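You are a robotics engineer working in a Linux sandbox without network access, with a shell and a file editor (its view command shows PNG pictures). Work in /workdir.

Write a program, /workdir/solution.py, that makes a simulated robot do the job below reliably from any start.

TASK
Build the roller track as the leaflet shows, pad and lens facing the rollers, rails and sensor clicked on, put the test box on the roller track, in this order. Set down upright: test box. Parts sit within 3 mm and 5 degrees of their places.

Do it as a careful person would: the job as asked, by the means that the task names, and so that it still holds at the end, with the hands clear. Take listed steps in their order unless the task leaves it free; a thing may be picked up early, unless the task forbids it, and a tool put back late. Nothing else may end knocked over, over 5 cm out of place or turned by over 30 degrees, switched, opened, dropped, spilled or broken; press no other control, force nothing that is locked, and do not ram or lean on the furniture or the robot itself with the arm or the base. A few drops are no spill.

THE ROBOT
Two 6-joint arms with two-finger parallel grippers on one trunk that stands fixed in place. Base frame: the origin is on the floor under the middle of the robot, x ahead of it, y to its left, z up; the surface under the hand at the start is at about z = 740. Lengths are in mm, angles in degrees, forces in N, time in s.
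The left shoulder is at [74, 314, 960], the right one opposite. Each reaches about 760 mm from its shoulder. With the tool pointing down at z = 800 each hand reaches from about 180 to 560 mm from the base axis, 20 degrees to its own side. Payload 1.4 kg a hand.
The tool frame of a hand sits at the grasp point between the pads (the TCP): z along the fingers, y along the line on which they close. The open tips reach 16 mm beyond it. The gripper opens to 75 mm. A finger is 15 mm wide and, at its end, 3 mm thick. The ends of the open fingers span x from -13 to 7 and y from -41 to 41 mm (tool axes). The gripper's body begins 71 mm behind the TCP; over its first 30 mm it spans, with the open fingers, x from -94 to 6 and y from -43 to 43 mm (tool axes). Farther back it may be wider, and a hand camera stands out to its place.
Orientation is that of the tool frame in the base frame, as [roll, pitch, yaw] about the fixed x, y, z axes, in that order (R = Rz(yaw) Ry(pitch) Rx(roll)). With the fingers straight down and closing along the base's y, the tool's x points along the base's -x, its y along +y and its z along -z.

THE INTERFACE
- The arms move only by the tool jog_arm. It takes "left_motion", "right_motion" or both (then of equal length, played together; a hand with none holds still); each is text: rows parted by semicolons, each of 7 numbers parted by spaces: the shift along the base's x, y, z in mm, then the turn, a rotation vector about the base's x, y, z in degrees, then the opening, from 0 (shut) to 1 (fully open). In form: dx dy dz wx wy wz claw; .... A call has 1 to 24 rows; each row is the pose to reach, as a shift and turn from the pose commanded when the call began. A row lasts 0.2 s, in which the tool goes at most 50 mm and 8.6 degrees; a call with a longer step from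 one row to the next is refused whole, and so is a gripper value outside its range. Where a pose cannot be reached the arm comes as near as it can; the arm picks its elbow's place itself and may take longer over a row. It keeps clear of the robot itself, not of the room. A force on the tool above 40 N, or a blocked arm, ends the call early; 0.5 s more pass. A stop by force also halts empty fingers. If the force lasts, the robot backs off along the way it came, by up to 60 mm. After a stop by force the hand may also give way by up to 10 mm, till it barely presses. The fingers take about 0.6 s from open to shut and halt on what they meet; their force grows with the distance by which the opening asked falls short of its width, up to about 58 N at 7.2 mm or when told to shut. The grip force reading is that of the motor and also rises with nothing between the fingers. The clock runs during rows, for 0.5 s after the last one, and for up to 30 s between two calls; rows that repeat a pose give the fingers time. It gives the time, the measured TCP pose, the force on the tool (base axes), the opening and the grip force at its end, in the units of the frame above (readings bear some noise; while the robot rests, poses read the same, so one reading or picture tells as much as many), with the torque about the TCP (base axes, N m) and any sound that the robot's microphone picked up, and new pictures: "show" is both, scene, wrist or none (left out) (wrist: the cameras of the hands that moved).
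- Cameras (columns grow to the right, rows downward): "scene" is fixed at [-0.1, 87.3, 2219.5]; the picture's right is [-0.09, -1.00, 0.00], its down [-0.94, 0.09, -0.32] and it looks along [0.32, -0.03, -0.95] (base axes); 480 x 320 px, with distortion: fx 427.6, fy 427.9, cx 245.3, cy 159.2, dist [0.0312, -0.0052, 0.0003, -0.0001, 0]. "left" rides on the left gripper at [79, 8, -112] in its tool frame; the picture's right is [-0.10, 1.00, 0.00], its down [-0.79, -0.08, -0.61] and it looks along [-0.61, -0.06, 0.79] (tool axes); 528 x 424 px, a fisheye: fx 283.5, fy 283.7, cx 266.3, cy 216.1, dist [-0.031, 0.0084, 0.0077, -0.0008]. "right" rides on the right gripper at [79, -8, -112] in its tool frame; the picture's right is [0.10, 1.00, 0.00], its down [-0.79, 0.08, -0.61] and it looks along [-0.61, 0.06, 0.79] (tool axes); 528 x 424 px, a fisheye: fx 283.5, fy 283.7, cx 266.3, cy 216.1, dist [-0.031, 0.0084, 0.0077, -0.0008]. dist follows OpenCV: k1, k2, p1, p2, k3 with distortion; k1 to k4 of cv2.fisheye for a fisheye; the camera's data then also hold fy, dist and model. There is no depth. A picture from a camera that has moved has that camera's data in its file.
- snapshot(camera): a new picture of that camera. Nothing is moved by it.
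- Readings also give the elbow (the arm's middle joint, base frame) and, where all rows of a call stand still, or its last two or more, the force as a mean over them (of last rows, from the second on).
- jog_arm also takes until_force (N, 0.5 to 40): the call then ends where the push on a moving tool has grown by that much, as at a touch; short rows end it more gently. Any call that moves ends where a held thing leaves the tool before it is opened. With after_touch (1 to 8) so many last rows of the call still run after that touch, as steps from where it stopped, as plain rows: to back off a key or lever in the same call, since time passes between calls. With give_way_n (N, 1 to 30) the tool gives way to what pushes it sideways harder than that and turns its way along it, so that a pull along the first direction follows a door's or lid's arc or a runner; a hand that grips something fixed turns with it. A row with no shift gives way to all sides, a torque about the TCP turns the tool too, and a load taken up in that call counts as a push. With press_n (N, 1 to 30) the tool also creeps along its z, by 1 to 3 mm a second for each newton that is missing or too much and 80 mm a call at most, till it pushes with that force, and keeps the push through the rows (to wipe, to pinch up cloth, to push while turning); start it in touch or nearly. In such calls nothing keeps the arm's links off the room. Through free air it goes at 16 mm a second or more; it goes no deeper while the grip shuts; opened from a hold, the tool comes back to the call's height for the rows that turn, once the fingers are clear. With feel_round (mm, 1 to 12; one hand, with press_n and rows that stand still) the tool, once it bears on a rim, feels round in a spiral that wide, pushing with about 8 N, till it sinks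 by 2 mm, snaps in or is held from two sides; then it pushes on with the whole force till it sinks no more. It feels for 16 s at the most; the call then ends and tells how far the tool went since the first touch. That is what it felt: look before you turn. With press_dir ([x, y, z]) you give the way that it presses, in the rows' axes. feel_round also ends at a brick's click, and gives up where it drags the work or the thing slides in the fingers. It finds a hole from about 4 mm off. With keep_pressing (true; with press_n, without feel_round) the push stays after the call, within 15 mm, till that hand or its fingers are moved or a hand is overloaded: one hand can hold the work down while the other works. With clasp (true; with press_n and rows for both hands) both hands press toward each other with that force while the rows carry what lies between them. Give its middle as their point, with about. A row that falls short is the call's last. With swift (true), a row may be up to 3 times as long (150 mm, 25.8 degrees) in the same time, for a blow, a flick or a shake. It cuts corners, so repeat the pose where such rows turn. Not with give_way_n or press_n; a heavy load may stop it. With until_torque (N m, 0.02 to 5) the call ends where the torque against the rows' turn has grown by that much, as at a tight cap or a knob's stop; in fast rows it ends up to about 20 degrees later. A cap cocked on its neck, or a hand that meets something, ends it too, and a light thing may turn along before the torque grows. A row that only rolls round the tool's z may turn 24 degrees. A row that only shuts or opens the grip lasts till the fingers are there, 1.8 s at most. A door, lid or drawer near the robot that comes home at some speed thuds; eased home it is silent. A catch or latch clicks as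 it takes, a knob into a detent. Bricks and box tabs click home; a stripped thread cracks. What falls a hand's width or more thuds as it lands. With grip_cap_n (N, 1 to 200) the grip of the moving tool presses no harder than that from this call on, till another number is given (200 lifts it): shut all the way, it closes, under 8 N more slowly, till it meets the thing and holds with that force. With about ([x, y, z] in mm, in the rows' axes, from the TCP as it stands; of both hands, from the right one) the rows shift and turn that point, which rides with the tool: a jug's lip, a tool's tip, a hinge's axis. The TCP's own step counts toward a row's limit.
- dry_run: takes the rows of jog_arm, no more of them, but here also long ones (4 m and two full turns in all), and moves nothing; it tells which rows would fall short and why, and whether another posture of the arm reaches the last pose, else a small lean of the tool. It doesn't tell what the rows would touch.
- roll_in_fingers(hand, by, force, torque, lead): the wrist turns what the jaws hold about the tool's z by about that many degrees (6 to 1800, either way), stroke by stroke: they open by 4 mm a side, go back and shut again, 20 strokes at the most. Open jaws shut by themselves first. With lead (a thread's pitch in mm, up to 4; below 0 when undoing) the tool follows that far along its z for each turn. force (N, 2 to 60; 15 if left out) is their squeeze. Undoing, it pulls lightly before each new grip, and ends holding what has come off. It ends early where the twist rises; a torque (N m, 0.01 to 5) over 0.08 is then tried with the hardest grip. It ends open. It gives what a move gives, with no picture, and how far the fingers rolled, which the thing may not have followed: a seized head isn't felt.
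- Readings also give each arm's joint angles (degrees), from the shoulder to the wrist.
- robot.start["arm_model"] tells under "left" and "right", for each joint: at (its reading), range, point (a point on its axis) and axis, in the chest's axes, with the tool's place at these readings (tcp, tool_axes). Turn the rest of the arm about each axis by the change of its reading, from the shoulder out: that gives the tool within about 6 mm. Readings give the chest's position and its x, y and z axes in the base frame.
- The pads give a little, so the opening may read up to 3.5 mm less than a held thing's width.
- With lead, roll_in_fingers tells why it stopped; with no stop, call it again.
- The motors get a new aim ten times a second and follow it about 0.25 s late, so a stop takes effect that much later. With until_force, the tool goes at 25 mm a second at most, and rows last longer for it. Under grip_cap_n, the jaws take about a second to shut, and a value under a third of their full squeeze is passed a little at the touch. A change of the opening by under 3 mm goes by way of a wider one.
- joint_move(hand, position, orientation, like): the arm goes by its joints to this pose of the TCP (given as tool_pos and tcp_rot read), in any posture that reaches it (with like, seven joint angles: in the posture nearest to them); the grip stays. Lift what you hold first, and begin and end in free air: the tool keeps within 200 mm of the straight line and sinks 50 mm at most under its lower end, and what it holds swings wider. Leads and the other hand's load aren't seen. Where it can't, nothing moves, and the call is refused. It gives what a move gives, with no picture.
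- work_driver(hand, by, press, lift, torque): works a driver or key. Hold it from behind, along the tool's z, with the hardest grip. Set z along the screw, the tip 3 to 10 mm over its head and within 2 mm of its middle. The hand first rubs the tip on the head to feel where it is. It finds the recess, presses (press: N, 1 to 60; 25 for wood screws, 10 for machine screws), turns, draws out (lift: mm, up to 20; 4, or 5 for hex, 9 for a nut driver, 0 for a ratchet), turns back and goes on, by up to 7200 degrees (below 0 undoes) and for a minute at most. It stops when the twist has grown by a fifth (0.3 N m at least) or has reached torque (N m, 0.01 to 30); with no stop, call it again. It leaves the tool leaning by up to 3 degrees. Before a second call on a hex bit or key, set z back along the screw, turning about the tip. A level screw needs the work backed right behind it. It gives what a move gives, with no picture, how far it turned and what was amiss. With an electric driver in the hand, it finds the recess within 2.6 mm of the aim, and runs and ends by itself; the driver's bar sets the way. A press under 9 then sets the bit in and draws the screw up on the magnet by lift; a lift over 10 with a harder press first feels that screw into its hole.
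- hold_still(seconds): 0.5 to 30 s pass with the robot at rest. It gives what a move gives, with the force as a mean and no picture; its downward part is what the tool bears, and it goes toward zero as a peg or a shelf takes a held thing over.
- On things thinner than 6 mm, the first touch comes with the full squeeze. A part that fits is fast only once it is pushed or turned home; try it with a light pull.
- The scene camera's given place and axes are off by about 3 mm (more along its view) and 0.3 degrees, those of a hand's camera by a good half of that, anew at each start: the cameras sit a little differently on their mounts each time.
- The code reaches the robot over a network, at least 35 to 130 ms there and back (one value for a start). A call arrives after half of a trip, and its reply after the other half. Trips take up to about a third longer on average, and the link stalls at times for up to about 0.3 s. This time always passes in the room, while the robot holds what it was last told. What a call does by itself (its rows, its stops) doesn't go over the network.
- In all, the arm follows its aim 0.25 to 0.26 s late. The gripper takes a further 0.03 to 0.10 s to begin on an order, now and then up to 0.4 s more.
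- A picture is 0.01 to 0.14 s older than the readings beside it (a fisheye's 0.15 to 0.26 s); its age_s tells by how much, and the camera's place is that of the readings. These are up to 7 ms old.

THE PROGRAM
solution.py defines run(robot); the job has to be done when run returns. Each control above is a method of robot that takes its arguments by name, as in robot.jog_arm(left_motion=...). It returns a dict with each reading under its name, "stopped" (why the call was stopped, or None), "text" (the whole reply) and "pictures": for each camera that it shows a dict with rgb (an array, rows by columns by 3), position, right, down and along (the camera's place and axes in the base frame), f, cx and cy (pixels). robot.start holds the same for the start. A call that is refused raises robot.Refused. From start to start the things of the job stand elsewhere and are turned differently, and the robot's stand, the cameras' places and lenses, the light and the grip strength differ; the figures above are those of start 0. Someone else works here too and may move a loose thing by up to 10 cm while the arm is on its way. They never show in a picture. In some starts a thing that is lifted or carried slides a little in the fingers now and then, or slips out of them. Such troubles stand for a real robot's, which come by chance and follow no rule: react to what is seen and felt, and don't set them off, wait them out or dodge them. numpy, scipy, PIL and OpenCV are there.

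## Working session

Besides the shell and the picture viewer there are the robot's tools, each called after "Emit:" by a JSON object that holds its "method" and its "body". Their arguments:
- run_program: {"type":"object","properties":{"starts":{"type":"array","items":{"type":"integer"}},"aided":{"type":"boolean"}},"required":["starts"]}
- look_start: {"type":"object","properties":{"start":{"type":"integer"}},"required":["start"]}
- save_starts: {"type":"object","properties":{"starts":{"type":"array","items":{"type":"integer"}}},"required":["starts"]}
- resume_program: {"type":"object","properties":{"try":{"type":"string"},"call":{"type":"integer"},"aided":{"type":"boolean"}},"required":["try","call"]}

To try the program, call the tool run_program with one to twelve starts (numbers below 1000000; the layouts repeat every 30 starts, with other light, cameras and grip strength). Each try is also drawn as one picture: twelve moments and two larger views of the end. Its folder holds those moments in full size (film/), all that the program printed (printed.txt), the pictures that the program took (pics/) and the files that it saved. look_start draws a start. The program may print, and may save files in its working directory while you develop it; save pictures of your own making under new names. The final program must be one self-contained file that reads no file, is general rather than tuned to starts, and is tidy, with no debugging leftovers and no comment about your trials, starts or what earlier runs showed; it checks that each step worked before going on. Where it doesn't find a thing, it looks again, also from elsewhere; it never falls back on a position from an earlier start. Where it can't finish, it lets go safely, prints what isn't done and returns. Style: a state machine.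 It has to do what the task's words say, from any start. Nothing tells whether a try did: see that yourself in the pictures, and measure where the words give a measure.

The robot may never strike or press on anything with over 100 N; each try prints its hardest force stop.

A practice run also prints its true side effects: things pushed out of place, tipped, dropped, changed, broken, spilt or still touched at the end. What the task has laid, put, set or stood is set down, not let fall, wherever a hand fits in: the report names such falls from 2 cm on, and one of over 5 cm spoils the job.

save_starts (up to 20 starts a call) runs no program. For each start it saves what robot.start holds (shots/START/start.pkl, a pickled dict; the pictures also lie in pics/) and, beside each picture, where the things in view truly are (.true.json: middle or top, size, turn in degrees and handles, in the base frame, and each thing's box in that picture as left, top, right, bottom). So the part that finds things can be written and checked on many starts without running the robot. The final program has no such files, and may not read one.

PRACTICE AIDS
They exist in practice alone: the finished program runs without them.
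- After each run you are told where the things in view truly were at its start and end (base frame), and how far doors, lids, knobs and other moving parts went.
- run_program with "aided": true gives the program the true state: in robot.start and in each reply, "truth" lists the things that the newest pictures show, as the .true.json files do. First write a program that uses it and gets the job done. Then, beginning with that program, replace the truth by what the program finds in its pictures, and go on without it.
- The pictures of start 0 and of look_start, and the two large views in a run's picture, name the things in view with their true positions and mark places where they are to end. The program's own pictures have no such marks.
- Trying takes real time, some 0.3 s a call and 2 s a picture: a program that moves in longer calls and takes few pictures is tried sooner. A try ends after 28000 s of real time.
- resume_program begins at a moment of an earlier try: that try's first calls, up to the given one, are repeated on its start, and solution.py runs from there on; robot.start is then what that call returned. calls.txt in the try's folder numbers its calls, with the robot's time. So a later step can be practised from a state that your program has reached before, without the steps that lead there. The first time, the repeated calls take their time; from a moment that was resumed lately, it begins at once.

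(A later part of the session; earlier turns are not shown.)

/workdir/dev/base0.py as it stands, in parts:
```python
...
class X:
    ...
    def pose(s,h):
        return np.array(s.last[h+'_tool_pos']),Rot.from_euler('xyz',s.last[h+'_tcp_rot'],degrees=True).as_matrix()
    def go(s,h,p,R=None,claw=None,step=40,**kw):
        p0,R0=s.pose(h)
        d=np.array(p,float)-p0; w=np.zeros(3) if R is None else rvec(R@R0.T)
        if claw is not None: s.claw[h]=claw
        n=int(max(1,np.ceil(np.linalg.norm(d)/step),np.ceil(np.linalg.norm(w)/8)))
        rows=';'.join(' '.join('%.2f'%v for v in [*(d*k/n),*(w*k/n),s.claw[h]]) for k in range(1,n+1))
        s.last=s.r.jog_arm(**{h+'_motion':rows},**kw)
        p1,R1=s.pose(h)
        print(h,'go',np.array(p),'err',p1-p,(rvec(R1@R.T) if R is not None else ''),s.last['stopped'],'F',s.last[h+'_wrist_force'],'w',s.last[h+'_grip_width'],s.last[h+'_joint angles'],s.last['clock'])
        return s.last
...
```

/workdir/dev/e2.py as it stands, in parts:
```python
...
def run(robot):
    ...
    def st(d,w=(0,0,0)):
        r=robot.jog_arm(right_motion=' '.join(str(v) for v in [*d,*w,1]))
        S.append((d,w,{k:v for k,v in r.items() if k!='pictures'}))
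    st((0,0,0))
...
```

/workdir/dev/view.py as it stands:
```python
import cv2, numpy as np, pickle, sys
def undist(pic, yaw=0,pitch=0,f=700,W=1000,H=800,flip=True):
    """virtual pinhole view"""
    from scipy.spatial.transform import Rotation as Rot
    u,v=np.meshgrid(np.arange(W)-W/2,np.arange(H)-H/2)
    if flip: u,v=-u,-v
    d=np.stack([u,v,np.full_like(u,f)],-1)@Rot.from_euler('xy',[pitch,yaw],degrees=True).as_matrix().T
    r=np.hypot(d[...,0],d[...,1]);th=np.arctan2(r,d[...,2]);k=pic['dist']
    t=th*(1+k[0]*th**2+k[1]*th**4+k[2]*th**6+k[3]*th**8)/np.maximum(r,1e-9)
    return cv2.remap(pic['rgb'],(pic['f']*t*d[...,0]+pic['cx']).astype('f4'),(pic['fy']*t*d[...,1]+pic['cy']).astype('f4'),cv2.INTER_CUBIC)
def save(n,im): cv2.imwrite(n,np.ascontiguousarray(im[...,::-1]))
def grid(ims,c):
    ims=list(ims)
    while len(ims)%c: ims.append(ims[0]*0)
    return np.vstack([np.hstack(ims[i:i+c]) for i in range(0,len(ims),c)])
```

View /tmp/a.png

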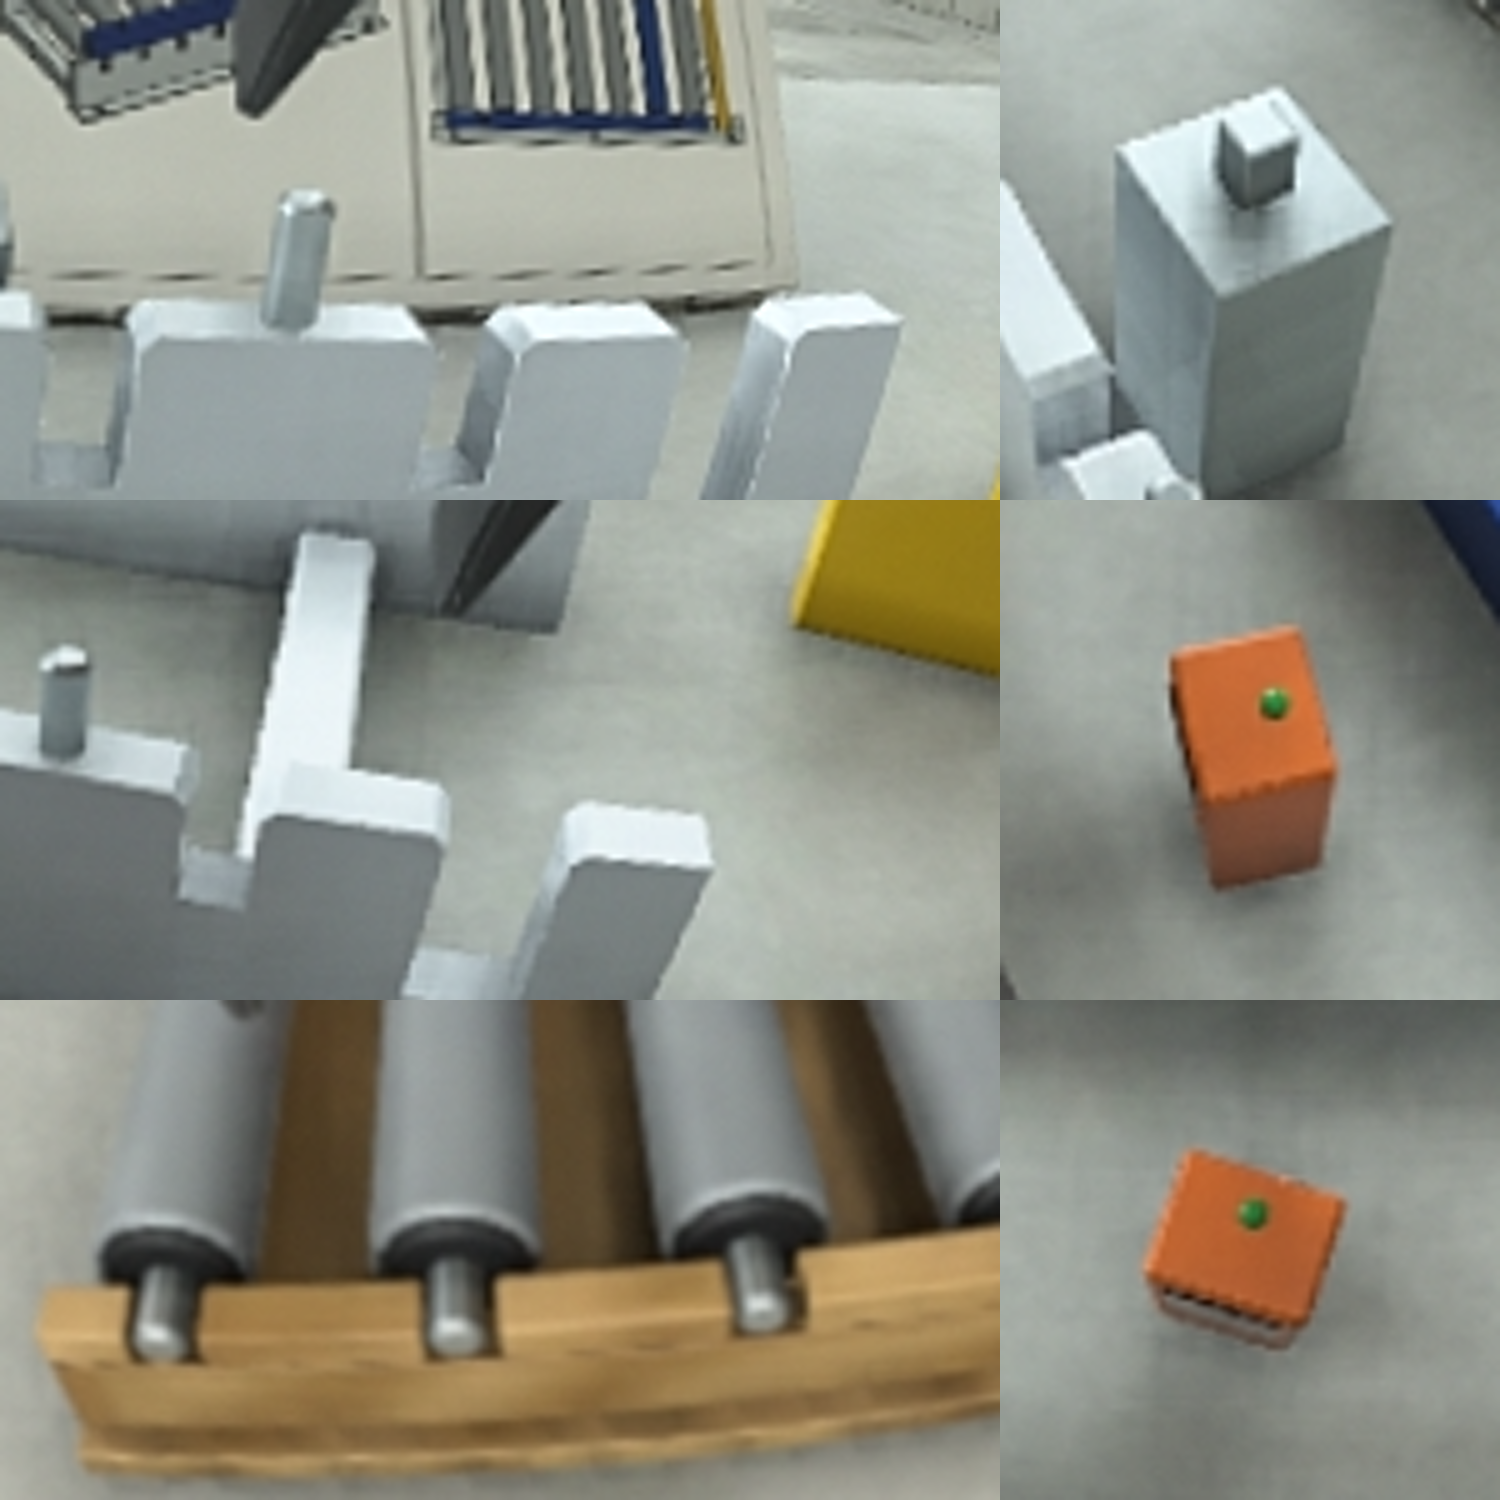

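```bash
cd /workdir/dev
cat > vis.py <<'EOF'
import numpy as np, cv2
from scipy.spatial.transform import Rotation as Rot
TABLE = 740.0

def rot(v): return cv2.Rodrigues(np.radians(np.asarray(v, float)))[0]
def rvec(R): return Rot.from_matrix(R).as_rotvec(degrees=True)
def pose(p=(0, 0, 0), R=None):
    T = np.eye(4); T[:3, 3] = p
    if R is not None: T[:3, :3] = R
    return T
def inv(T): return pose(-T[:3, :3].T @ T[:3, 3], T[:3, :3].T)
def carry(T, P): return np.asarray(P, float) @ T[:3, :3].T + T[:3, 3]
def flat(x, y, yaw, z=TABLE): return pose((x, y, z), rot((0, 0, yaw)))
def twist(d): return pose(d[:3], rot(d[3:]))
def untwist(T): return np.r_[T[:3, 3], rvec(T[:3, :3])]

class View:
    def __init__(self, pic):
        self.rgb = np.ascontiguousarray(pic['rgb'])
        self.f, self.c = np.array([pic['f'], pic['fy']]), np.array([pic['cx'], pic['cy']])
        self.k, self.fisheye = np.asarray(pic['dist'], float), pic['model'] == 'fisheye'
        U, _, Vt = np.linalg.svd(np.array([pic['right'], pic['down'], pic['along']], float).T)
        self.T = pose(pic['position'], U @ Vt)
        self.img = cv2.GaussianBlur(self.rgb.astype(np.float32), (0, 0), 0.6)
        self.free = np.ones(self.rgb.shape[:2], bool)
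    def project(self, P):
        k = self.k
        if self.fisheye:
            r = np.maximum(np.hypot(P[..., 0], P[..., 1]), 1e-9)
            a = np.minimum(np.arctan2(r, P[..., 2]), 1.5); s = a * a
            g = a * (1 + s * (k[0] + s * (k[1] + s * (k[2] + s * k[3])))) / r
            return P[..., :2] * g[..., None] * self.f + self.c
        q = P[..., :2] / np.maximum(P[..., 2:], 1.0)
        s = np.minimum((q * q).sum(-1), 2.0)
        x, y = q[..., 0], q[..., 1]
        t = np.stack([2 * k[2] * x * y + k[3] * (s + 2 * x * x), k[2] * (s + 2 * y * y) + 2 * k[3] * x * y], -1)
        return (q * (1 + s * (k[0] + s * (k[1] + s * k[4])))[..., None] + t) * self.f + self.c
    def rays(self, uv):
        goal = (np.asarray(uv, float) - self.c) / self.f
        q = goal.copy()
        for _ in range(6):
            if self.fisheye:
                a = np.maximum(np.linalg.norm(q, axis=-1, keepdims=True), 1e-9)
                d = np.concatenate([q * np.sin(a) / a, np.cos(a)], -1)
            else:
                d = np.concatenate([q, np.ones_like(q[..., :1])], -1)
            q = q + goal - (self.project(d * 100) - self.c) / self.f
        return d / np.linalg.norm(d, axis=-1, keepdims=True)
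    def sees(self, uv):
        h, w = self.free.shape
        u, v = np.rint(uv[..., 0]).astype(int), np.rint(uv[..., 1]).astype(int)
        ok = (u > 2) & (v > 2) & (u < w - 3) & (v < h - 3)
        return ok & self.free[np.clip(v, 0, h - 1), np.clip(u, 0, w - 1)]

def pick(img, uv):
    uv = np.asarray(uv, np.float32)
    return cv2.remap(img, uv[..., 0], uv[..., 1], cv2.INTER_LINEAR, borderMode=cv2.BORDER_REPLICATE)

class Shape:
    """Boxes (x0,x1,y0,y1,z0,z1) and cylinders (axis, centre, radius, half length), with drawn edges."""
    def __init__(self, boxes=(), cyls=(), lines=(), rings=(), step=3.0, counts=None):
        self.boxes = np.sort(np.array(boxes, float).reshape(-1, 3, 2), axis=2)
        self.cyls, self.step = [(a, np.array(c, float), r, h) for a, c, r, h in cyls], step
        self.counts = [] if counts is None else counts
        self._i = 0
        P, T = [], []
        for a, b in lines:
            a, b = np.array(a, float), np.array(b, float)
            L = np.linalg.norm(b - a); n = self._count(L / step)
            P.append(a + np.outer((np.arange(n) + .5) / n, b - a)); T.append(np.tile((b - a) / L, (n, 1)))
        for ax, c, r in rings:
            n = self._count(max(10, 2 * np.pi * r / step)); t = np.arange(n) * 2 * np.pi / n
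            e1, e2 = np.eye(3)[(ax + 1) % 3], np.eye(3)[(ax + 2) % 3]
            P.append(np.array(c) + r * (np.outer(np.cos(t), e1) + np.outer(np.sin(t), e2)))
            T.append(np.outer(-np.sin(t), e1) + np.outer(np.cos(t), e2))
        self.P, self.T = np.vstack(P), np.vstack(T)
        self.sides = [self._count(2 * h / step) for _, _, _, h in self.cyls]
    def _count(self, x):
        if self._i == len(self.counts): self.counts.append(max(1, int(round(x))))
        self._i += 1
        return self.counts[self._i - 1]
    def outline(self, eye):
        P, T = [self.P], [self.T]
        for (ax, c, r, h), n in zip(self.cyls, self.sides):
            e = np.eye(3)[ax]; d = (eye - c) * (1 - e); D = max(np.linalg.norm(d), r * 1.01); d = d / D
            side = np.cross(e, d) * np.sqrt(1 - (r / D) ** 2)
            along = np.outer(((np.arange(n) + .5) / n * 2 - 1) * h, e)
            for s in (1, -1):
                P.append(c + r * (d * r / D + s * side) + along); T.append(np.tile(e, (n, 1)))
        return np.vstack(P), np.vstack(T)
    def hides(self, eye, P, grow=-0.15):
        d = P - eye; d[np.abs(d) < 1e-9] = 1e-9
        end = 1 - 0.3 / np.linalg.norm(d, axis=1)
        hid = np.zeros(len(P), bool)
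        if len(self.boxes):
            a = (self.boxes[:, :, 0] - grow - eye)[None] / d[:, None]
            b = (self.boxes[:, :, 1] + grow - eye)[None] / d[:, None]
            t0, t1 = np.minimum(a, b).max(2), np.maximum(a, b).min(2)
            hid |= ((t0 < t1) & (t0 < end[:, None]) & (t1 > 0)).any(1)
        for ax, c, r, h in self.cyls:
            o = eye - c; i = [(ax + 1) % 3, (ax + 2) % 3]
            A = (d[:, i] ** 2).sum(1); B = d[:, i] @ o[i]
            disc = B * B - A * (o[i] @ o[i] - (r + grow) ** 2); root = np.sqrt(np.maximum(disc, 0))
            a, b = (-h - grow - o[ax]) / d[:, ax], (h + grow - o[ax]) / d[:, ax]
            t0, t1 = np.maximum((-B - root) / A, np.minimum(a, b)), np.minimum((root - B) / A, np.maximum(a, b))
            hid |= (disc > 0) & (t0 < t1) & (t0 < end) & (t1 > 0)
        return hid

def box_lines(b, skip=()):
    """The twelve edges of a box, less those that touch the faces named in skip ('x0', 'z1', ...)."""
    b = np.array(b, float).reshape(3, 2); out = []
    for ax in range(3):
        i, j = (ax + 1) % 3, (ax + 2) % 3
        for m in (0, 1):
            for n in (0, 1):
                if 'xyz'[i] + str(m) in skip or 'xyz'[j] + str(n) in skip: continue
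                p = np.zeros((2, 3)); p[:, ax] = b[ax]; p[:, i] = b[i, m]; p[:, j] = b[j, n]
                out.append(p)
    return out

def visible(view, shape, M, others=()):
    """M: shape -> camera."""
    eye = inv(M)[:3, 3]
    P, T = shape.outline(eye)
    Pc = carry(M, P); uv = view.project(Pc)
    t = view.project(Pc + T @ M[:3, :3].T * 0.2) - uv
    L = np.linalg.norm(t, axis=1)
    idx = np.flatnonzero(view.sees(uv) & (L * np.linalg.norm(Pc, axis=1) > 0.2 * 0.3 * view.f[0]))
    idx = idx[~shape.hides(eye, P[idx])]
    for other, Mo in others:
        Mi = inv(Mo)
        idx = idx[~other.hides(Mi[:3, 3], carry(Mi, Pc[idx]), 1.0)]
    n = np.stack([-t[idx, 1], t[idx, 0]], 1) / L[idx, None]
    return idx, P[idx], uv[idx], n

def edges_near(view, uv, n, reach, keep=4):
    s = np.arange(-reach - 2, reach + 2.1, 1.0)
    line = uv[:, None] + s[None, :, None] * n[:, None]
    t = np.stack([n[:, 1], -n[:, 0]], 1)[:, None]
    prof = (pick(view.img, line) + pick(view.img, line + 1.2 * t) + pick(view.img, line - 1.2 * t)) / 3
    g = np.sqrt(((prof[:, 2:] - prof[:, :-2]) ** 2).mean(2)) / 2
    a, b, c = g[:, :-2], g[:, 1:-1], g[:, 2:]
    peak = np.where((b >= a) & (b > c) & view.sees(line[:, 2:-2]), b, 0)
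    off = s[2:-2] + 0.5 * (a - c) / np.minimum(a - 2 * b + c, -1e-6)
    best = np.argsort(-peak, axis=1)[:, :keep]
    return np.take_along_axis(off, best, 1), np.take_along_axis(peak, best, 1)

def soft_match(off, strength, sigma):
    w = np.clip((strength - 1.5) / 5, 0, 1) * np.exp(-0.5 * np.minimum((off / sigma) ** 2, 60))
    tot = w.sum(1)
    return (w * off).sum(1) / np.maximum(tot, 1e-9), tot / (tot + 0.15)

def jacobian(view, M, P, n):
    """d(normal pixel offset)/d(twist in the shape's own frame: mm, degrees)."""
    Pc = carry(M, P); uv = view.project(Pc)
    g = np.stack([((view.project(Pc + 0.05 * M[:3, i]) - uv) * n).sum(1) / 0.05 for i in range(3)], 1)
    return np.hstack([g, np.cross(P, g) * np.pi / 180])

def draw(view, items, s=2, others=()):
    im = cv2.resize(view.rgb, None, fx=s, fy=s, interpolation=cv2.INTER_CUBIC)
    for shape, M in items:
        _, P, uv, n = visible(view, shape, M, others)
        if not len(uv): continue
        off, st = edges_near(view, uv, n, 3); r, w = soft_match(off, st, 0.8)
        for p, ww in zip(uv, w):
            cv2.circle(im, tuple(np.rint(((p + .5) * s - .5) * 16).astype(int).tolist()), 12, (0, 255, 0) if ww > .5 else (255, 0, 0), -1, cv2.LINE_AA, 4)
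    return im
EOF
cat > t1.py <<'EOF'
from vis import *
from view import *
np.set_printoptions(precision=1,suppress=True,linewidth=200)
L=pickle.load(open('../runs/004_start24/log.pkl','rb'))
def top(v,z,c=(405,-91),half=(130,200),s=3):
    x,y=np.meshgrid(np.arange(half[0],-half[0],-1/s),np.arange(half[1],-half[1],-1/s),indexing='ij')
    P=np.stack([x+c[0],y+c[1],0*x+z],-1)
    im=pick(v.rgb,v.project(carry(inv(v.T),P)))
    for k in range(-200,201,20):
        cv2.line(im,(int((half[1]+k)*s),0),(int((half[1]+k)*s),12),(255,0,0));cv2.putText(im,str(k),(int((half[1]+k)*s)-10,24),0,.35,(255,0,0))
        cv2.line(im,(0,int((half[0]-k)*s)),(12,int((half[0]-k)*s)),(255,0,0));cv2.putText(im,str(k),(14,int((half[0]-k)*s)+4),0,.35,(255,0,0))
    return im
a=top(View(L[0][2]['pictures']['right']),792)
b=top(View(L[42][2]['pictures']['scene']),792)
save('/tmp/a.png',np.vstack([a[:700],b[:700]]))
EOF
python3 t1.py
```

```text
(no output)
```

View /tmp/a.png

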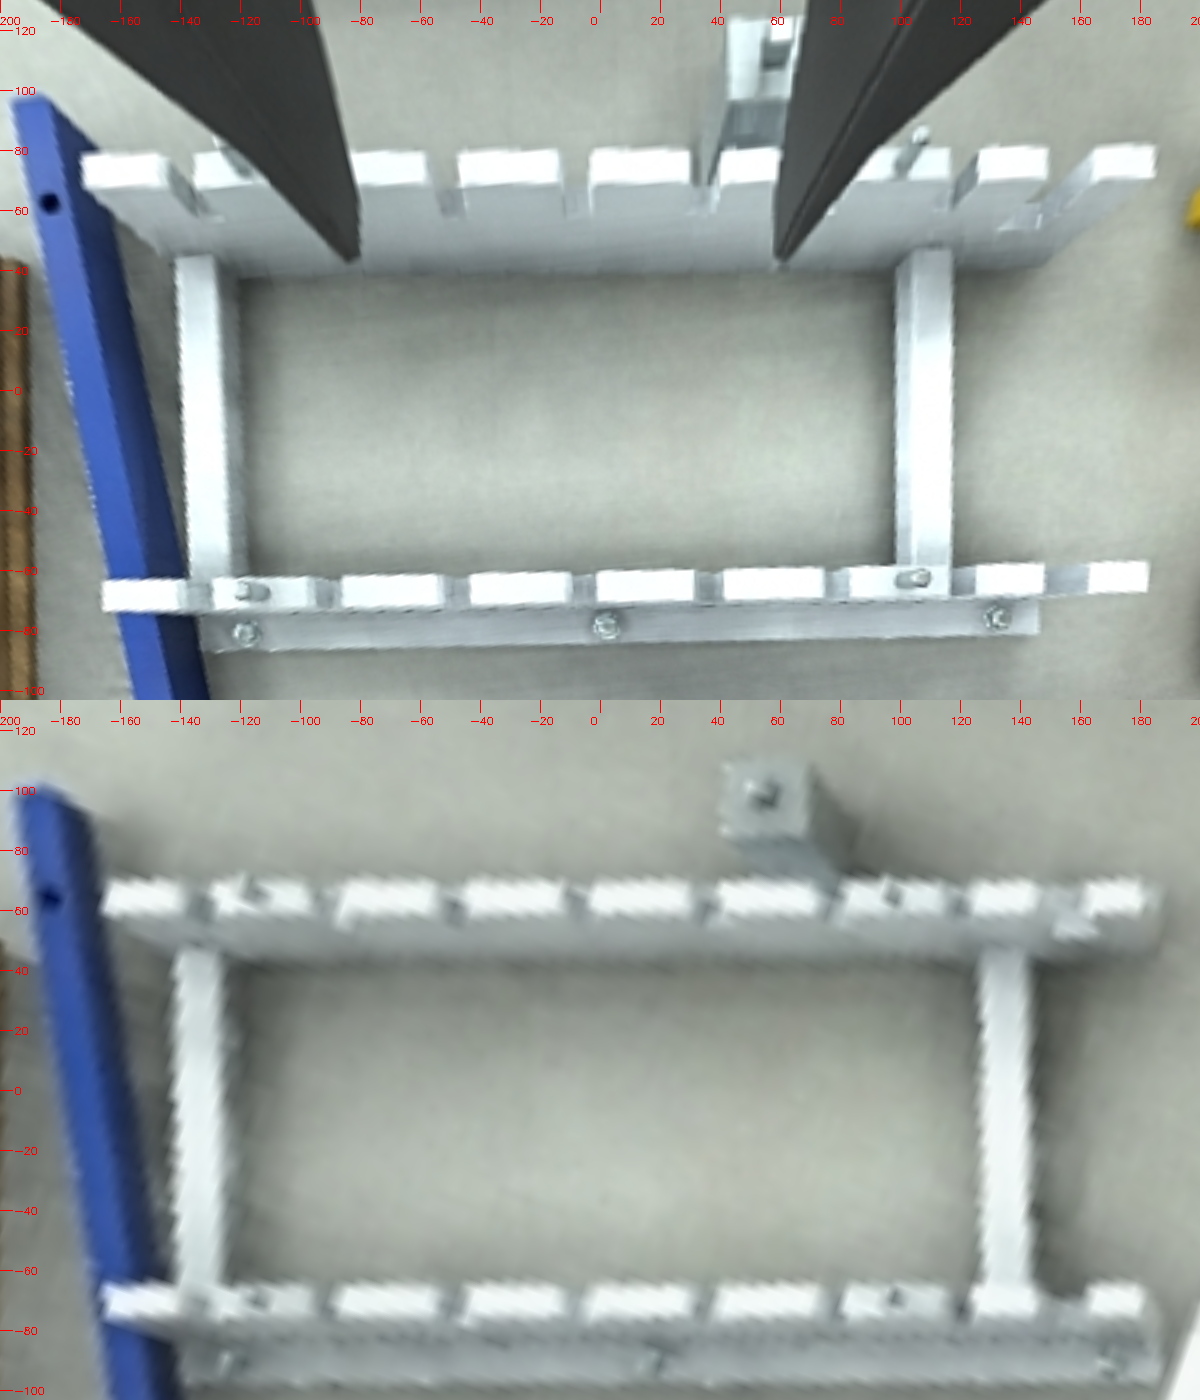

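```bash
cd /workdir/dev && cat >> vis.py <<'EOF'

def edge_maps(view, blur):
    gx = cv2.Sobel(view.img, -1, 1, 0, scale=1 / 8); gy = cv2.Sobel(view.img, -1, 0, 1, scale=1 / 8)
    xx, yy, xy = (gx * gx).mean(2), (gy * gy).mean(2), (gx * gy).mean(2)
    mag = np.sqrt(xx + yy); ang = np.arctan2(2 * xy, xx - yy)
    s = np.clip((mag - 1.5) / 6, 0, 1) * view.free
    return np.stack([cv2.GaussianBlur((s * np.cos(ang - k * np.pi / 4)).astype(np.float32), (0, 0), blur) for k in range(8)])

def search(view, shape, M, moves, others=(), blur=1.5, top=5):
    """moves: list of (twist in camera frame, values); scores every combination."""
    _, P, uv, n = visible(view, shape, M, others)
    k = max(1, len(P) // 350); P, uv, n = P[::k], uv[::k], n[::k]
    maps = edge_maps(view, blur); h, w = maps.shape[1:]
    o = np.rint(np.arctan2(n[:, 1], n[:, 0]) * 8 / np.pi).astype(int) % 8
    Pc = carry(M, P)
    J = np.array([view.project(carry(twist(np.array(d, float) * .1), Pc)) - uv for d, _ in moves], np.float32) * 10
    G = np.stack(np.meshgrid(*[v for _, v in moves], indexing='ij'), -1).reshape(-1, len(moves)).astype(np.float32)
    u = np.clip(uv[:, 0].astype(np.float32) + .5 + G @ J[:, :, 0], 0, w - 1).astype(np.int32)
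    v = np.clip(uv[:, 1].astype(np.float32) + .5 + G @ J[:, :, 1], 0, h - 1).astype(np.int32)
    score = maps[o[None], v, u].mean(1)
    out = []
    for _ in range(top):
        b = score.argmax()
        out.append(twist(G[b] @ np.array([d for d, _ in moves], float)) @ M)
        score[np.hypot(u[:, ::8] - u[b, ::8], v[:, ::8] - v[b, ::8]).mean(1) < 5] = -1
    return out

def refine(view, shape, M, info=None, M0=None, others=(), sigmas=(3, 2, 1.4, 1, .7, .7)):
    M0 = M if M0 is None else M0
    info = np.eye(6) * 1e-3 if info is None else info
    for sigma in sigmas:
        _, P, uv, n = visible(view, shape, M, others)
        if len(P) < 8: return M, 0.0, 0, info
        off, st = edges_near(view, uv, n, int(2.5 * sigma + 1.5))
        J = jacobian(view, M, P, n); e = untwist(inv(M0) @ M); d = np.zeros(6)
        for _ in range(4):
            r, w = soft_match(off - (J @ d)[:, None], st, sigma)
            H = (J.T * w) @ J / (sigma + .5) ** 2
            d = d + np.linalg.solve(H + info, J.T @ (w * r) / (sigma + .5) ** 2 - info @ (e + d))
        M = M @ twist(d)
    return M, w.mean(), len(w), H
EOF
cat > fitframe.py <<'EOF'
from vis import *
from view import *
np.set_printoptions(precision=2,suppress=True,linewidth=200)
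L=pickle.load(open('../runs/004_start24/log.pkl','rb'))
par=dict(H=53,pitch=42,sw=4.5,sz=39.5,ch=1.5,x0=-158,x1=186,ws=162,ww=7,wz=28,yi=62,yo=72,fy=88,fz=4,pa=-105,pb=105,py=67,pr=3,ph=14,
  ca=-130,cb=126,cw=7,cz=20,px=63,pw=14,p0=88,p1=112,pz=52,gy=100,gw=4,gh=10)
def frame(p,counts=None):
    g=type('o',(),p); B=[];Ls=[];C=[];Rg=[]
    cuts=[((k-3)*g.pitch,g.sw,g.sz) for k in range(7)]+[(g.ws,g.ww,g.wz)]
    prof=[(g.x0,0),(g.x0,g.H)]
    for x,w,z in cuts: prof+=[(x-w-g.ch,g.H),(x-w,g.H-g.ch),(x-w,z),(x+w,z),(x+w,g.H-g.ch),(x+w+g.ch,g.H)]
    prof+=[(g.x1,g.H),(g.x1,0)]
    for s in (1,-1):
        a=g.x0
        for x,w,z in cuts:
            B+=[(a,x-w,s*g.yi,s*g.yo,0,g.H-g.ch/2),(x-w,x+w,s*g.yi,s*g.yo,0,z)];a=x+w
        B+=[(a,g.x1,s*g.yi,s*g.yo,0,g.H-g.ch/2),(g.x0,g.x1,s*g.yo,s*g.fy,0,g.fz)]
        for y in (g.yi,g.yo):
            for i,(a,b) in enumerate(zip(prof,prof[1:])):
                if i>0 and (i-1)%6 in (1,5) and i<len(prof)-2: continue
                Ls.append([(a[0],s*y,a[1]),(b[0],s*y,b[1])])
        for i,a in enumerate(prof):
            Ls.append([(a[0],s*g.yi,a[1]),(a[0],s*g.yo,a[1])])
        Ls.append([(g.x0,s*g.yi,0),(g.x1,s*g.yi,0)])
        Ls+=box_lines((g.x0,g.x1,s*g.yo,s*g.fy,0,g.fz),['y0'])
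        for x in (g.pa,g.pb):
            C.append((2,(x,s*g.py,g.H+g.ph/2),g.pr,g.ph/2)); Rg.append((2,(x,s*g.py,g.H+g.ph),g.pr))
    for x in (g.ca,g.cb):
        b=(x-g.cw,x+g.cw,-g.yi,g.yi,0,g.cz);B.append(b);Ls+=box_lines(b,['y0','y1'])
    b=(g.px-g.pw,g.px+g.pw,g.p0,g.p1,0,g.pz);B.append(b);Ls+=box_lines(b,['z0'])
    b=(g.px-g.gw,g.px+g.gw,g.gy-g.gw,g.gy+g.gw,g.pz,g.pz+g.gh);B.append(b);Ls+=box_lines(b)
    return Shape(B,C,Ls,Rg,step=2.5,counts=counts)
def gmask(c):
    ims=np.array([l[2]['pictures'][c]['rgb'].mean(2) for l in L if l[1]==c])
    m=(np.percentile(ims,90,axis=0)<112).astype('u1')
    return cv2.dilate(m,np.ones((7,7),'u1'))==0
if __name__=='__main__':
    mk={c:gmask(c) for c in ['left','right']}
    F=flat(405,-91,-90); S=frame(par); V=[]
    for i in list(range(19))+[38,39,40,41]:
        l=L[i]; v=View(l[2]['pictures'][l[1]]); v.free=mk[l[1]]
        M=inv(v.T)@F
        c=search(v,S,M,[((0,0,0,1,0,0),np.arange(-7,7.1,.6)),((0,0,0,0,1,0),np.arange(-7,7.1,.6)),((0,0,0,0,0,1),np.arange(-4,4.1,2)),((0,0,1,0,0,0),[-10,0,10])])
        R=[refine(v,S,m,sigmas=(4,3,2,2,1.5,1.5)) for m in c]; b=max(R,key=lambda r:r[1]*r[2])
        V.append([i,v,b[0]])
    names=[k for k in par if k!='pitch']
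    for it,sigma in enumerate([4,4,3,3,3,2,2,2,2,1.5,1.5,1.5,1,1,1,1,.7,.7,.7,.7,.7,.7]):
        S=frame(par); D=[frame({**par,k:par[k]+.02},S.counts) for k in names]
        n=len(names);H=np.eye(n+6*len(V))*1e-3;g=np.zeros(len(H));ws=[]
        for j,(i,v,M) in enumerate(V):
            idx,P,uv,nn=visible(v,S,M); eye=inv(M)[:3,3]
            off,st=edges_near(v,uv,nn,int(2.5*sigma+1.5)); r,w=soft_match(off,st,sigma)
            J=jacobian(v,M,P,nn)
            Jp=np.stack([(((d.outline(eye)[0][idx]-P)/.02)*J[:,:3]).sum(1) for d in D],1)
            A=np.hstack([Jp,J]); ii=np.r_[np.arange(n),n+6*j+np.arange(6)]
            H[np.ix_(ii,ii)]+=(A.T*w)@A; g[ii]+=A.T@(w*r); ws.append(w.mean())
        d=np.linalg.solve(H,g)*1.5
        for k,x in zip(names,d): par[k]+=x
        for j,e in enumerate(V): e[2]=e[2]@twist(d[n+6*j:n+6*j+6])
    print({k:round(float(x),2) for k,x in par.items()}); print(np.array(ws))
    S=frame(par)
    for i,v,M in V:
        Tt=F@inv(M); l=L[i];h=l[1]
        tcp=np.array(l[3][h+'_tool_pos']); E=Tt@inv(v.T)
        print(i,h,'dTCP',carry(E,tcp)-tcp,'drot',rvec(E[:3,:3]),np.delete(l[3][h+'_joint angles'],2).round())
    pickle.dump((par,[(i,M) for i,v,M in V]),open('frame.pkl','wb'))
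    save('/tmp/a.png',np.vstack([draw(V[k][1],[(S,V[k][2])],3)[::-1,::-1][560:] for k in (2,14)]))
EOF
time python3 fitframe.py
```

```text
{'H': 54.21, 'pitch': 42.0, 'sw': 4.41, 'sz': 36.56, 'ch': 0.28, 'x0': -156.21, 'x1': 186.98, 'ws': 161.04, 'ww': 7.68, 'wz': 24.48, 'yi': 62.07, 'yo': 72.19, 'fy': 87.11, 'fz': -0.5, 'pa': -104.98, 'pb': 105.08, 'py': 67.1, 'pr': 2.92, 'ph': 13.8, 'ca': -135.54, 'cb': 127.06, 'cw': 0.13, 'cz': 13.94, 'px': 63.11, 'pw': 13.66, 'p0': 87.28, 'p1': 112.48, 'pz': 54.61, 'gy': 99.97, 'gw': 3.66, 'gh': 11.03}
[0.79 0.78 0.78 0.77 0.76 0.72 0.79 0.72 0.79 0.74 0.67 0.78 0.73 0.77 0.79 0.74 0.73 0.75 0.77 0.71 0.71 0.69 0.76]
0 right dTCP [ 4.4  -4.69 -3.18] drot [-0.9   2.69 -1.12] [30. 39. 68. 73. 90. 30.]
1 right dTCP [ 3.18 -7.4  -7.3 ] drot [-1.33  2.5  -0.82] [ 42.   8. 112.  41. 106.  40.]
2 right dTCP [ 0.6  -3.09 -6.04] drot [-0.56  2.81 -0.66] [ 26.  17. 114.  31.  99.  24.]
3 right dTCP [ 2.3  -8.08 -8.98] drot [-1.51  2.48 -0.66] [ 44.  19. 112.  22. 101.  21.]
4 right dTCP [-3.65 -3.08 -3.61] drot [-1.03  2.7  -0.87] [ 24.  21. 100.  50.  84. -35.]
5 right dTCP [-3.82 -2.29 -3.91] drot [-0.3   3.28 -0.69] [ 14.  19. 110.  42.  72. -65.]
6 right dTCP [ 4.72 -8.03 -4.64] drot [-0.87  2.53 -1.05] [ 32.  31.  85.  60. 100.  71.]
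7 right dTCP [ 4.6  -4.21 -3.67] drot [-0.13  2.93 -0.95] [14. 29. 93. 58. 90. 73.]
8 right dTCP [  0.85  -5.38 -10.5 ] drot [-1.    2.71 -0.58] [ 35. -21. 148.  14.  94.   4.]
9 right dTCP [-0.3  -1.93 -6.04] drot [-0.33  2.5  -0.59] [21. 40. 81. 40. 97. 19.]
10 right dTCP [  3.28  -4.85 -11.81] drot [-0.5   2.68 -0.27] [ 27.  20. 126. -12. 110.  19.]
11 right dTCP [-2.4  -2.2  -5.98] drot [-0.64  3.43 -0.68] [ 18.  37.  83.  44.  76. -40.]
12 right dTCP [-1.25 -0.4  -6.81] drot [-0.05  2.64 -0.59] [ 15.  27. 104.  25.  92.   4.]
13 right dTCP [ 1.48 -2.42 -2.24] drot [-0.53  2.71 -1.24] [ 19.  26. 104.  50.  90.   9.]
14 right dTCP [ 0.26 -3.45 -8.08] drot [-0.36  2.78 -0.73] [ 24.  -5. 142.  14.  97.  13.]
15 right dTCP [-4.15 -3.11 -3.48] drot [-0.57  3.19 -0.69] [ 17.   6. 126.  38.  72. -61.]
16 right dTCP [ 2.11 -2.78 -2.14] drot [-0.68  2.5  -1.29] [ 24.   7. 124.  48.  90.  24.]
17 right dTCP [-1.63 -7.48 -3.04] drot [-1.19  2.45 -1.17] [ 37.   4. 128.  48.  90. -42.]
18 right dTCP [-3.24 -3.1  -5.89] drot [-0.5   2.78 -0.63] [ 22. -18. 147.  35.  78. -37.]
38 left dTCP [ 1.69  7.38 -3.64] drot [ 1.53  1.35 -1.91] [44. 27. 89. 45. 89. -1.]
39 left dTCP [ 2.16  5.1  -2.96] drot [ 0.65  1.06 -1.91] [ 35.  28.  88.  48.  70. -52.]
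40 left dTCP [ 1.86  7.65 -3.5 ] drot [ 0.96  1.05 -1.73] [ 36.  25. 100.  34.  76. -32.]
41 left dTCP [ 1.13  7.86 -3.38] drot [ 1.92  1.73 -1.83] [47. 26. 90. 46. 99. 25.]
real	1m0.689s
user	1m30.968s
sys	0m1.055s
```

View /tmp/a.png

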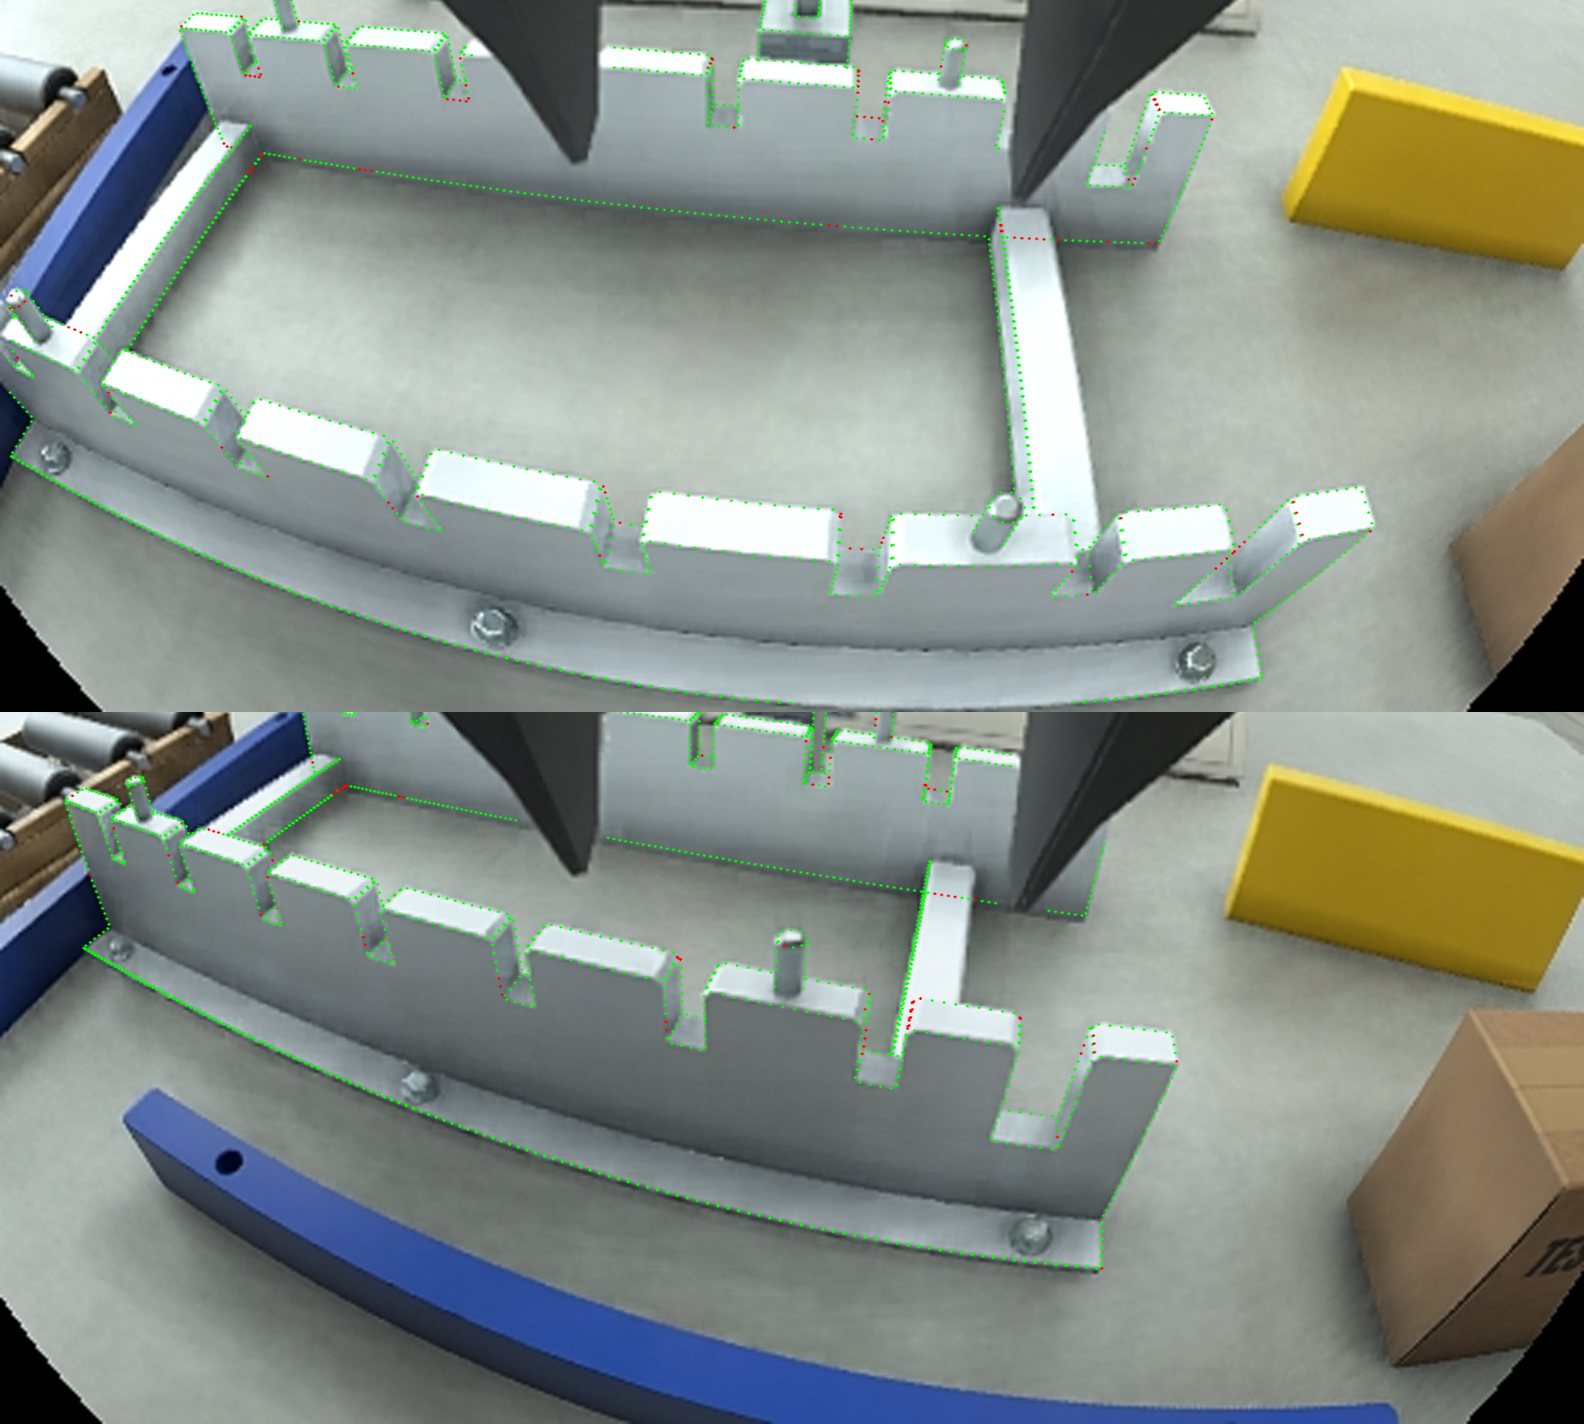

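```bash
cd /workdir/dev && cat > fitall.py <<'EOF'
import os; os.environ['OMP_NUM_THREADS']='1';os.environ['OPENBLAS_NUM_THREADS']='1'
from fitframe import *
p0,Ms=pickle.load(open('frame.pkl','rb'))
p0.update(cw=7,ca=-142.5,cb=134,fz=2.5,ch=1.5,cz=15)
for k in ['H','sz','wz','pz']: p0[k]+=1.5
def rail(p,counts=None):
    g=type('o',(),p); b=(-g.l,g.l,-g.w,g.w,0,g.h)
    return Shape([b],[],box_lines(b),[(2,(g.a,0,g.h),g.r),(2,(g.b,0,g.h),g.r)],2.5,counts)
def stop(p,counts=None):
    g=type('o',(),p); b=(-g.w,g.w,-g.l,g.l,0,g.h); c=(-g.w-g.t,-g.w,-g.pl,g.pl,g.z0,g.z1)
    return Shape([b,c],[],box_lines(b)+box_lines(c),[],2.5,counts)
def sensor(p,counts=None):
    g=type('o',(),p); b=(-g.l,g.l,-g.w,g.w,0,g.h)
    return Shape([b],[],box_lines(b),[(2,(0,g.ly,g.h+1),g.r)],1.5,counts)
def box(p,counts=None):
    g=type('o',(),p); b=(-g.l,g.l,-g.w,g.w,0,g.h)
    return Shape([b],[],box_lines(b),[],3,counts)
def cradle(p,counts=None):
    g=type('o',(),p); B=[(-g.bx,g.bx,-g.by,g.by,0,g.bz)];Ls=box_lines(B[0]);C=[];Rg=[]
    for s in (1,-1):
        e=[-g.wy]+[v for k in range(7) for v in ((k-3)*42-g.sw,(k-3)*42+g.sw)]+[g.wy]
        B.append((s*g.xi,s*g.xo,-g.wy,g.wy,g.bz,g.sz))
        for a,b in zip(e[::2],e[1::2]):
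            B.append((s*g.xi,s*g.xo,a,b,g.sz,g.h)); Ls+=box_lines(B[-1],['z0'])
    for k in range(7):
        y=(k-3)*42
        C+=[(0,(0,y,g.z),g.r,g.l)]
        for s in (1,-1):
            C+=[(0,(s*(g.l+g.al)/2,y,g.z),g.ar,(g.al-g.l)/2)];Rg+=[(0,(s*g.l,y,g.z),g.r),(0,(s*g.al,y,g.z),g.ar)]
    return Shape(B,C,Ls,Rg,3,counts)
pr=dict(l=143,w=7,h=26,a=-105,b=105,r=3.3)
O=[('frame',frame,p0,[405,-91,-90]),('rail',rail,dict(pr),[266,-192,-91]),('rail2',rail,dict(pr),[378,82,-171]),
 ('stop',stop,dict(w=7,l=76,h=62,t=4,pl=45,z0=25,z1=50),[474,-413.6,168]),('sensor',sensor,dict(l=11,w=9,h=48,ly=4,r=2),[205,-204,-105]),
 ('box',box,dict(l=65,w=27.5,h=70),[321,-419,92]),
 ('cradle',cradle,dict(bx=78,by=145,bz=6,xi=62,xo=72,wy=145,sw=4.5,sz=22,h=29,z=26,r=12.5,l=59,al=72,ar=4),[331,209,-92])]
mk={c:gmask(c) for c in ['left','right']}
V=[];Ms=dict(Ms)
def WT(o): return flat(*o[3])
Ss=[o[1](o[2]) for o in O]
for i in range(42):
    l=L[i];h=l[1]; v=View(l[2]['pictures'][h]); v.free=mk[h]
    if i in Ms: C=Ms[i]@inv(WT(O[0]))
    else:
        tcp=np.array(l[3][h+'_tool_pos']); a=np.degrees(np.arctan2(tcp[1]-(300 if h=='left' else -300),tcp[0]-60))
        E=pose(tcp+[0,0,-4],rot([0,0,-1.5 if h=='left' else -.8])@rot(rot([0,0,a])@[0,2.0 if h=='left' else 2.8,0]))@pose(-tcp)
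        C=inv(E@v.T)
        k=6 if h=='left' else 1 if i<23 else 5 if i<26 else 3
        c=search(v,Ss[k],C@WT(O[k]),[((0,0,0,1,0,0),np.arange(-3,3.1,.4)),((0,0,0,0,1,0),np.arange(-3,3.1,.4)),((0,0,0,0,0,1),np.arange(-2,2.1,1)),((0,0,1,0,0,0),[-5,0,5])],top=1)
        C=c[0]@inv(WT(O[k]))
    V.append([i,v,C])
names=[(j,k) for j,o in enumerate(O) for k in o[2] if k not in('pitch','ch')]+[(j,k) for j in range(1,len(O)) for k in range(3)]
for it,sigma in enumerate([2.5,2.5,2,2,1.5,1.5,1.5,1,1,1,1,.7,.7,.7,.7,.7]):
    Ss=[o[1](o[2]) for o in O]
    D=[O[j][1]({**O[j][2],k:O[j][2][k]+.02},Ss[j].counts) if isinstance(k,str) else None for j,k in names]
    n=len(names);H=np.eye(n+6*len(V))*.3;g=np.zeros(len(H))
    for m,(i,v,C) in enumerate(V):
      for j,o in enumerate(O):
        M=C@WT(o)
        idx,P,uv,nn=visible(v,Ss[j],M,[(Ss[a],C@WT(O[a])) for a in range(len(O)) if a!=j]); eye=inv(M)[:3,3]
        k=np.linalg.norm(P-eye,axis=1)<330;idx,P,uv,nn=idx[k],P[k],uv[k],nn[k]
        if len(P)<10: continue
        off,st=edges_near(v,uv,nn,int(2.5*sigma+1.5)); r,w=soft_match(off,st,sigma)
        J=jacobian(v,M,P,nn); cols=[];ii=[]
        for a,(jj,k) in enumerate(names):
            if jj!=j: continue
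            ii.append(a)
            if isinstance(k,str): cols.append((((D[a].outline(eye)[0][idx]-P)/.02)*J[:,:3]).sum(1))
            else: cols.append(J[:,5] if k==2 else J[:,:3]@WT(o)[k,:3])
        A=np.hstack([np.stack(cols,1),jacobian(v,C@flat(405,-91,0),carry(inv(flat(405,-91,0))@WT(o),P),nn)]); ii=np.r_[ii,n+6*m+np.arange(6)]
        H[np.ix_(ii,ii)]+=(A.T*w)@A; g[ii]+=A.T@(w*r)
    d=np.linalg.solve(H,g)*1.5
    for (j,k),x in zip(names,d):
        O[j][2 if isinstance(k,str) else 3][k]+=x
    for m,e in enumerate(V): e[2]=e[2]@flat(405,-91,0)@twist(d[n+6*m:n+6*m+6])@inv(flat(405,-91,0))
for o in O: print(o[0],{k:round(float(x),2) for k,x in o[2].items()},np.array(o[3]))
pickle.dump(([(o[0],o[2],o[3]) for o in O],[(i,C) for i,v,C in V]),open('all.pkl','wb'))
Ss=[o[1](o[2]) for o in O]
def dr(k): return draw(V[k][1],[(s,V[k][2]@WT(o)) for s,o in zip(Ss,O)],3)[::-1,::-1]
save('/tmp/a.png',np.vstack([dr(32)[600:1200,200:1400],np.hstack([dr(30)[650:1250,650:1250],dr(20)[650:1250,650:1250]])]))
EOF
time python3 fitall.py
```

```text
frame {'H': 55.79, 'pitch': 42.0, 'sw': 4.42, 'sz': 37.74, 'ch': 1.5, 'x0': -155.96, 'x1': 186.76, 'ws': 160.98, 'ww': 7.61, 'wz': 25.78, 'yi': 61.99, 'yo': 71.94, 'fy': 86.6, 'fz': 0.67, 'pa': -104.9, 'pb': 105.12, 'py': 66.97, 'pr': 2.91, 'ph': 13.24, 'ca': -143.21, 'cb': 134.82, 'cw': 7.62, 'cz': 15.06, 'px': 63.09, 'pw': 13.66, 'p0': 87.31, 'p1': 112.46, 'pz': 55.48, 'gy': 100.08, 'gw': 3.7, 'gh': 11.02} [405 -91 -90]
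rail {'l': 141.34, 'w': 6.95, 'h': 24.45, 'a': -104.99, 'b': 104.43, 'r': 3.28} [ 265.92 -192.04  -90.79]
rail2 {'l': 142.13, 'w': 7.14, 'h': 24.27, 'a': -105.47, 'b': 104.19, 'r': 3.2} [ 377.18   82.27 -170.94]
stop {'w': 6.68, 'l': 75.23, 'h': 60.01, 't': 3.59, 'pl': 44.0, 'z0': 14.13, 'z1': 55.1} [ 472.94 -412.92  167.96]
sensor {'l': 10.37, 'w': 8.76, 'h': 48.42, 'ly': 2.98, 'r': 1.79} [ 205.42 -204.92 -103.94]
box {'l': 64.35, 'w': 27.03, 'h': 67.98} [ 320.39 -417.3    92.01]
cradle {'bx': 76.96, 'by': 145.29, 'bz': 5.59, 'xi': 62.19, 'xo': 71.98, 'wy': 144.3, 'sw': 2.24, 'sz': 22.0, 'h': 27.7, 'z': 24.39, 'r': 12.42, 'l': 57.58, 'al': 71.64, 'ar': 3.38} [330.96 208.5  -91.57]
real	1m48.920s
user	1m48.055s
sys	0m0.406s
```

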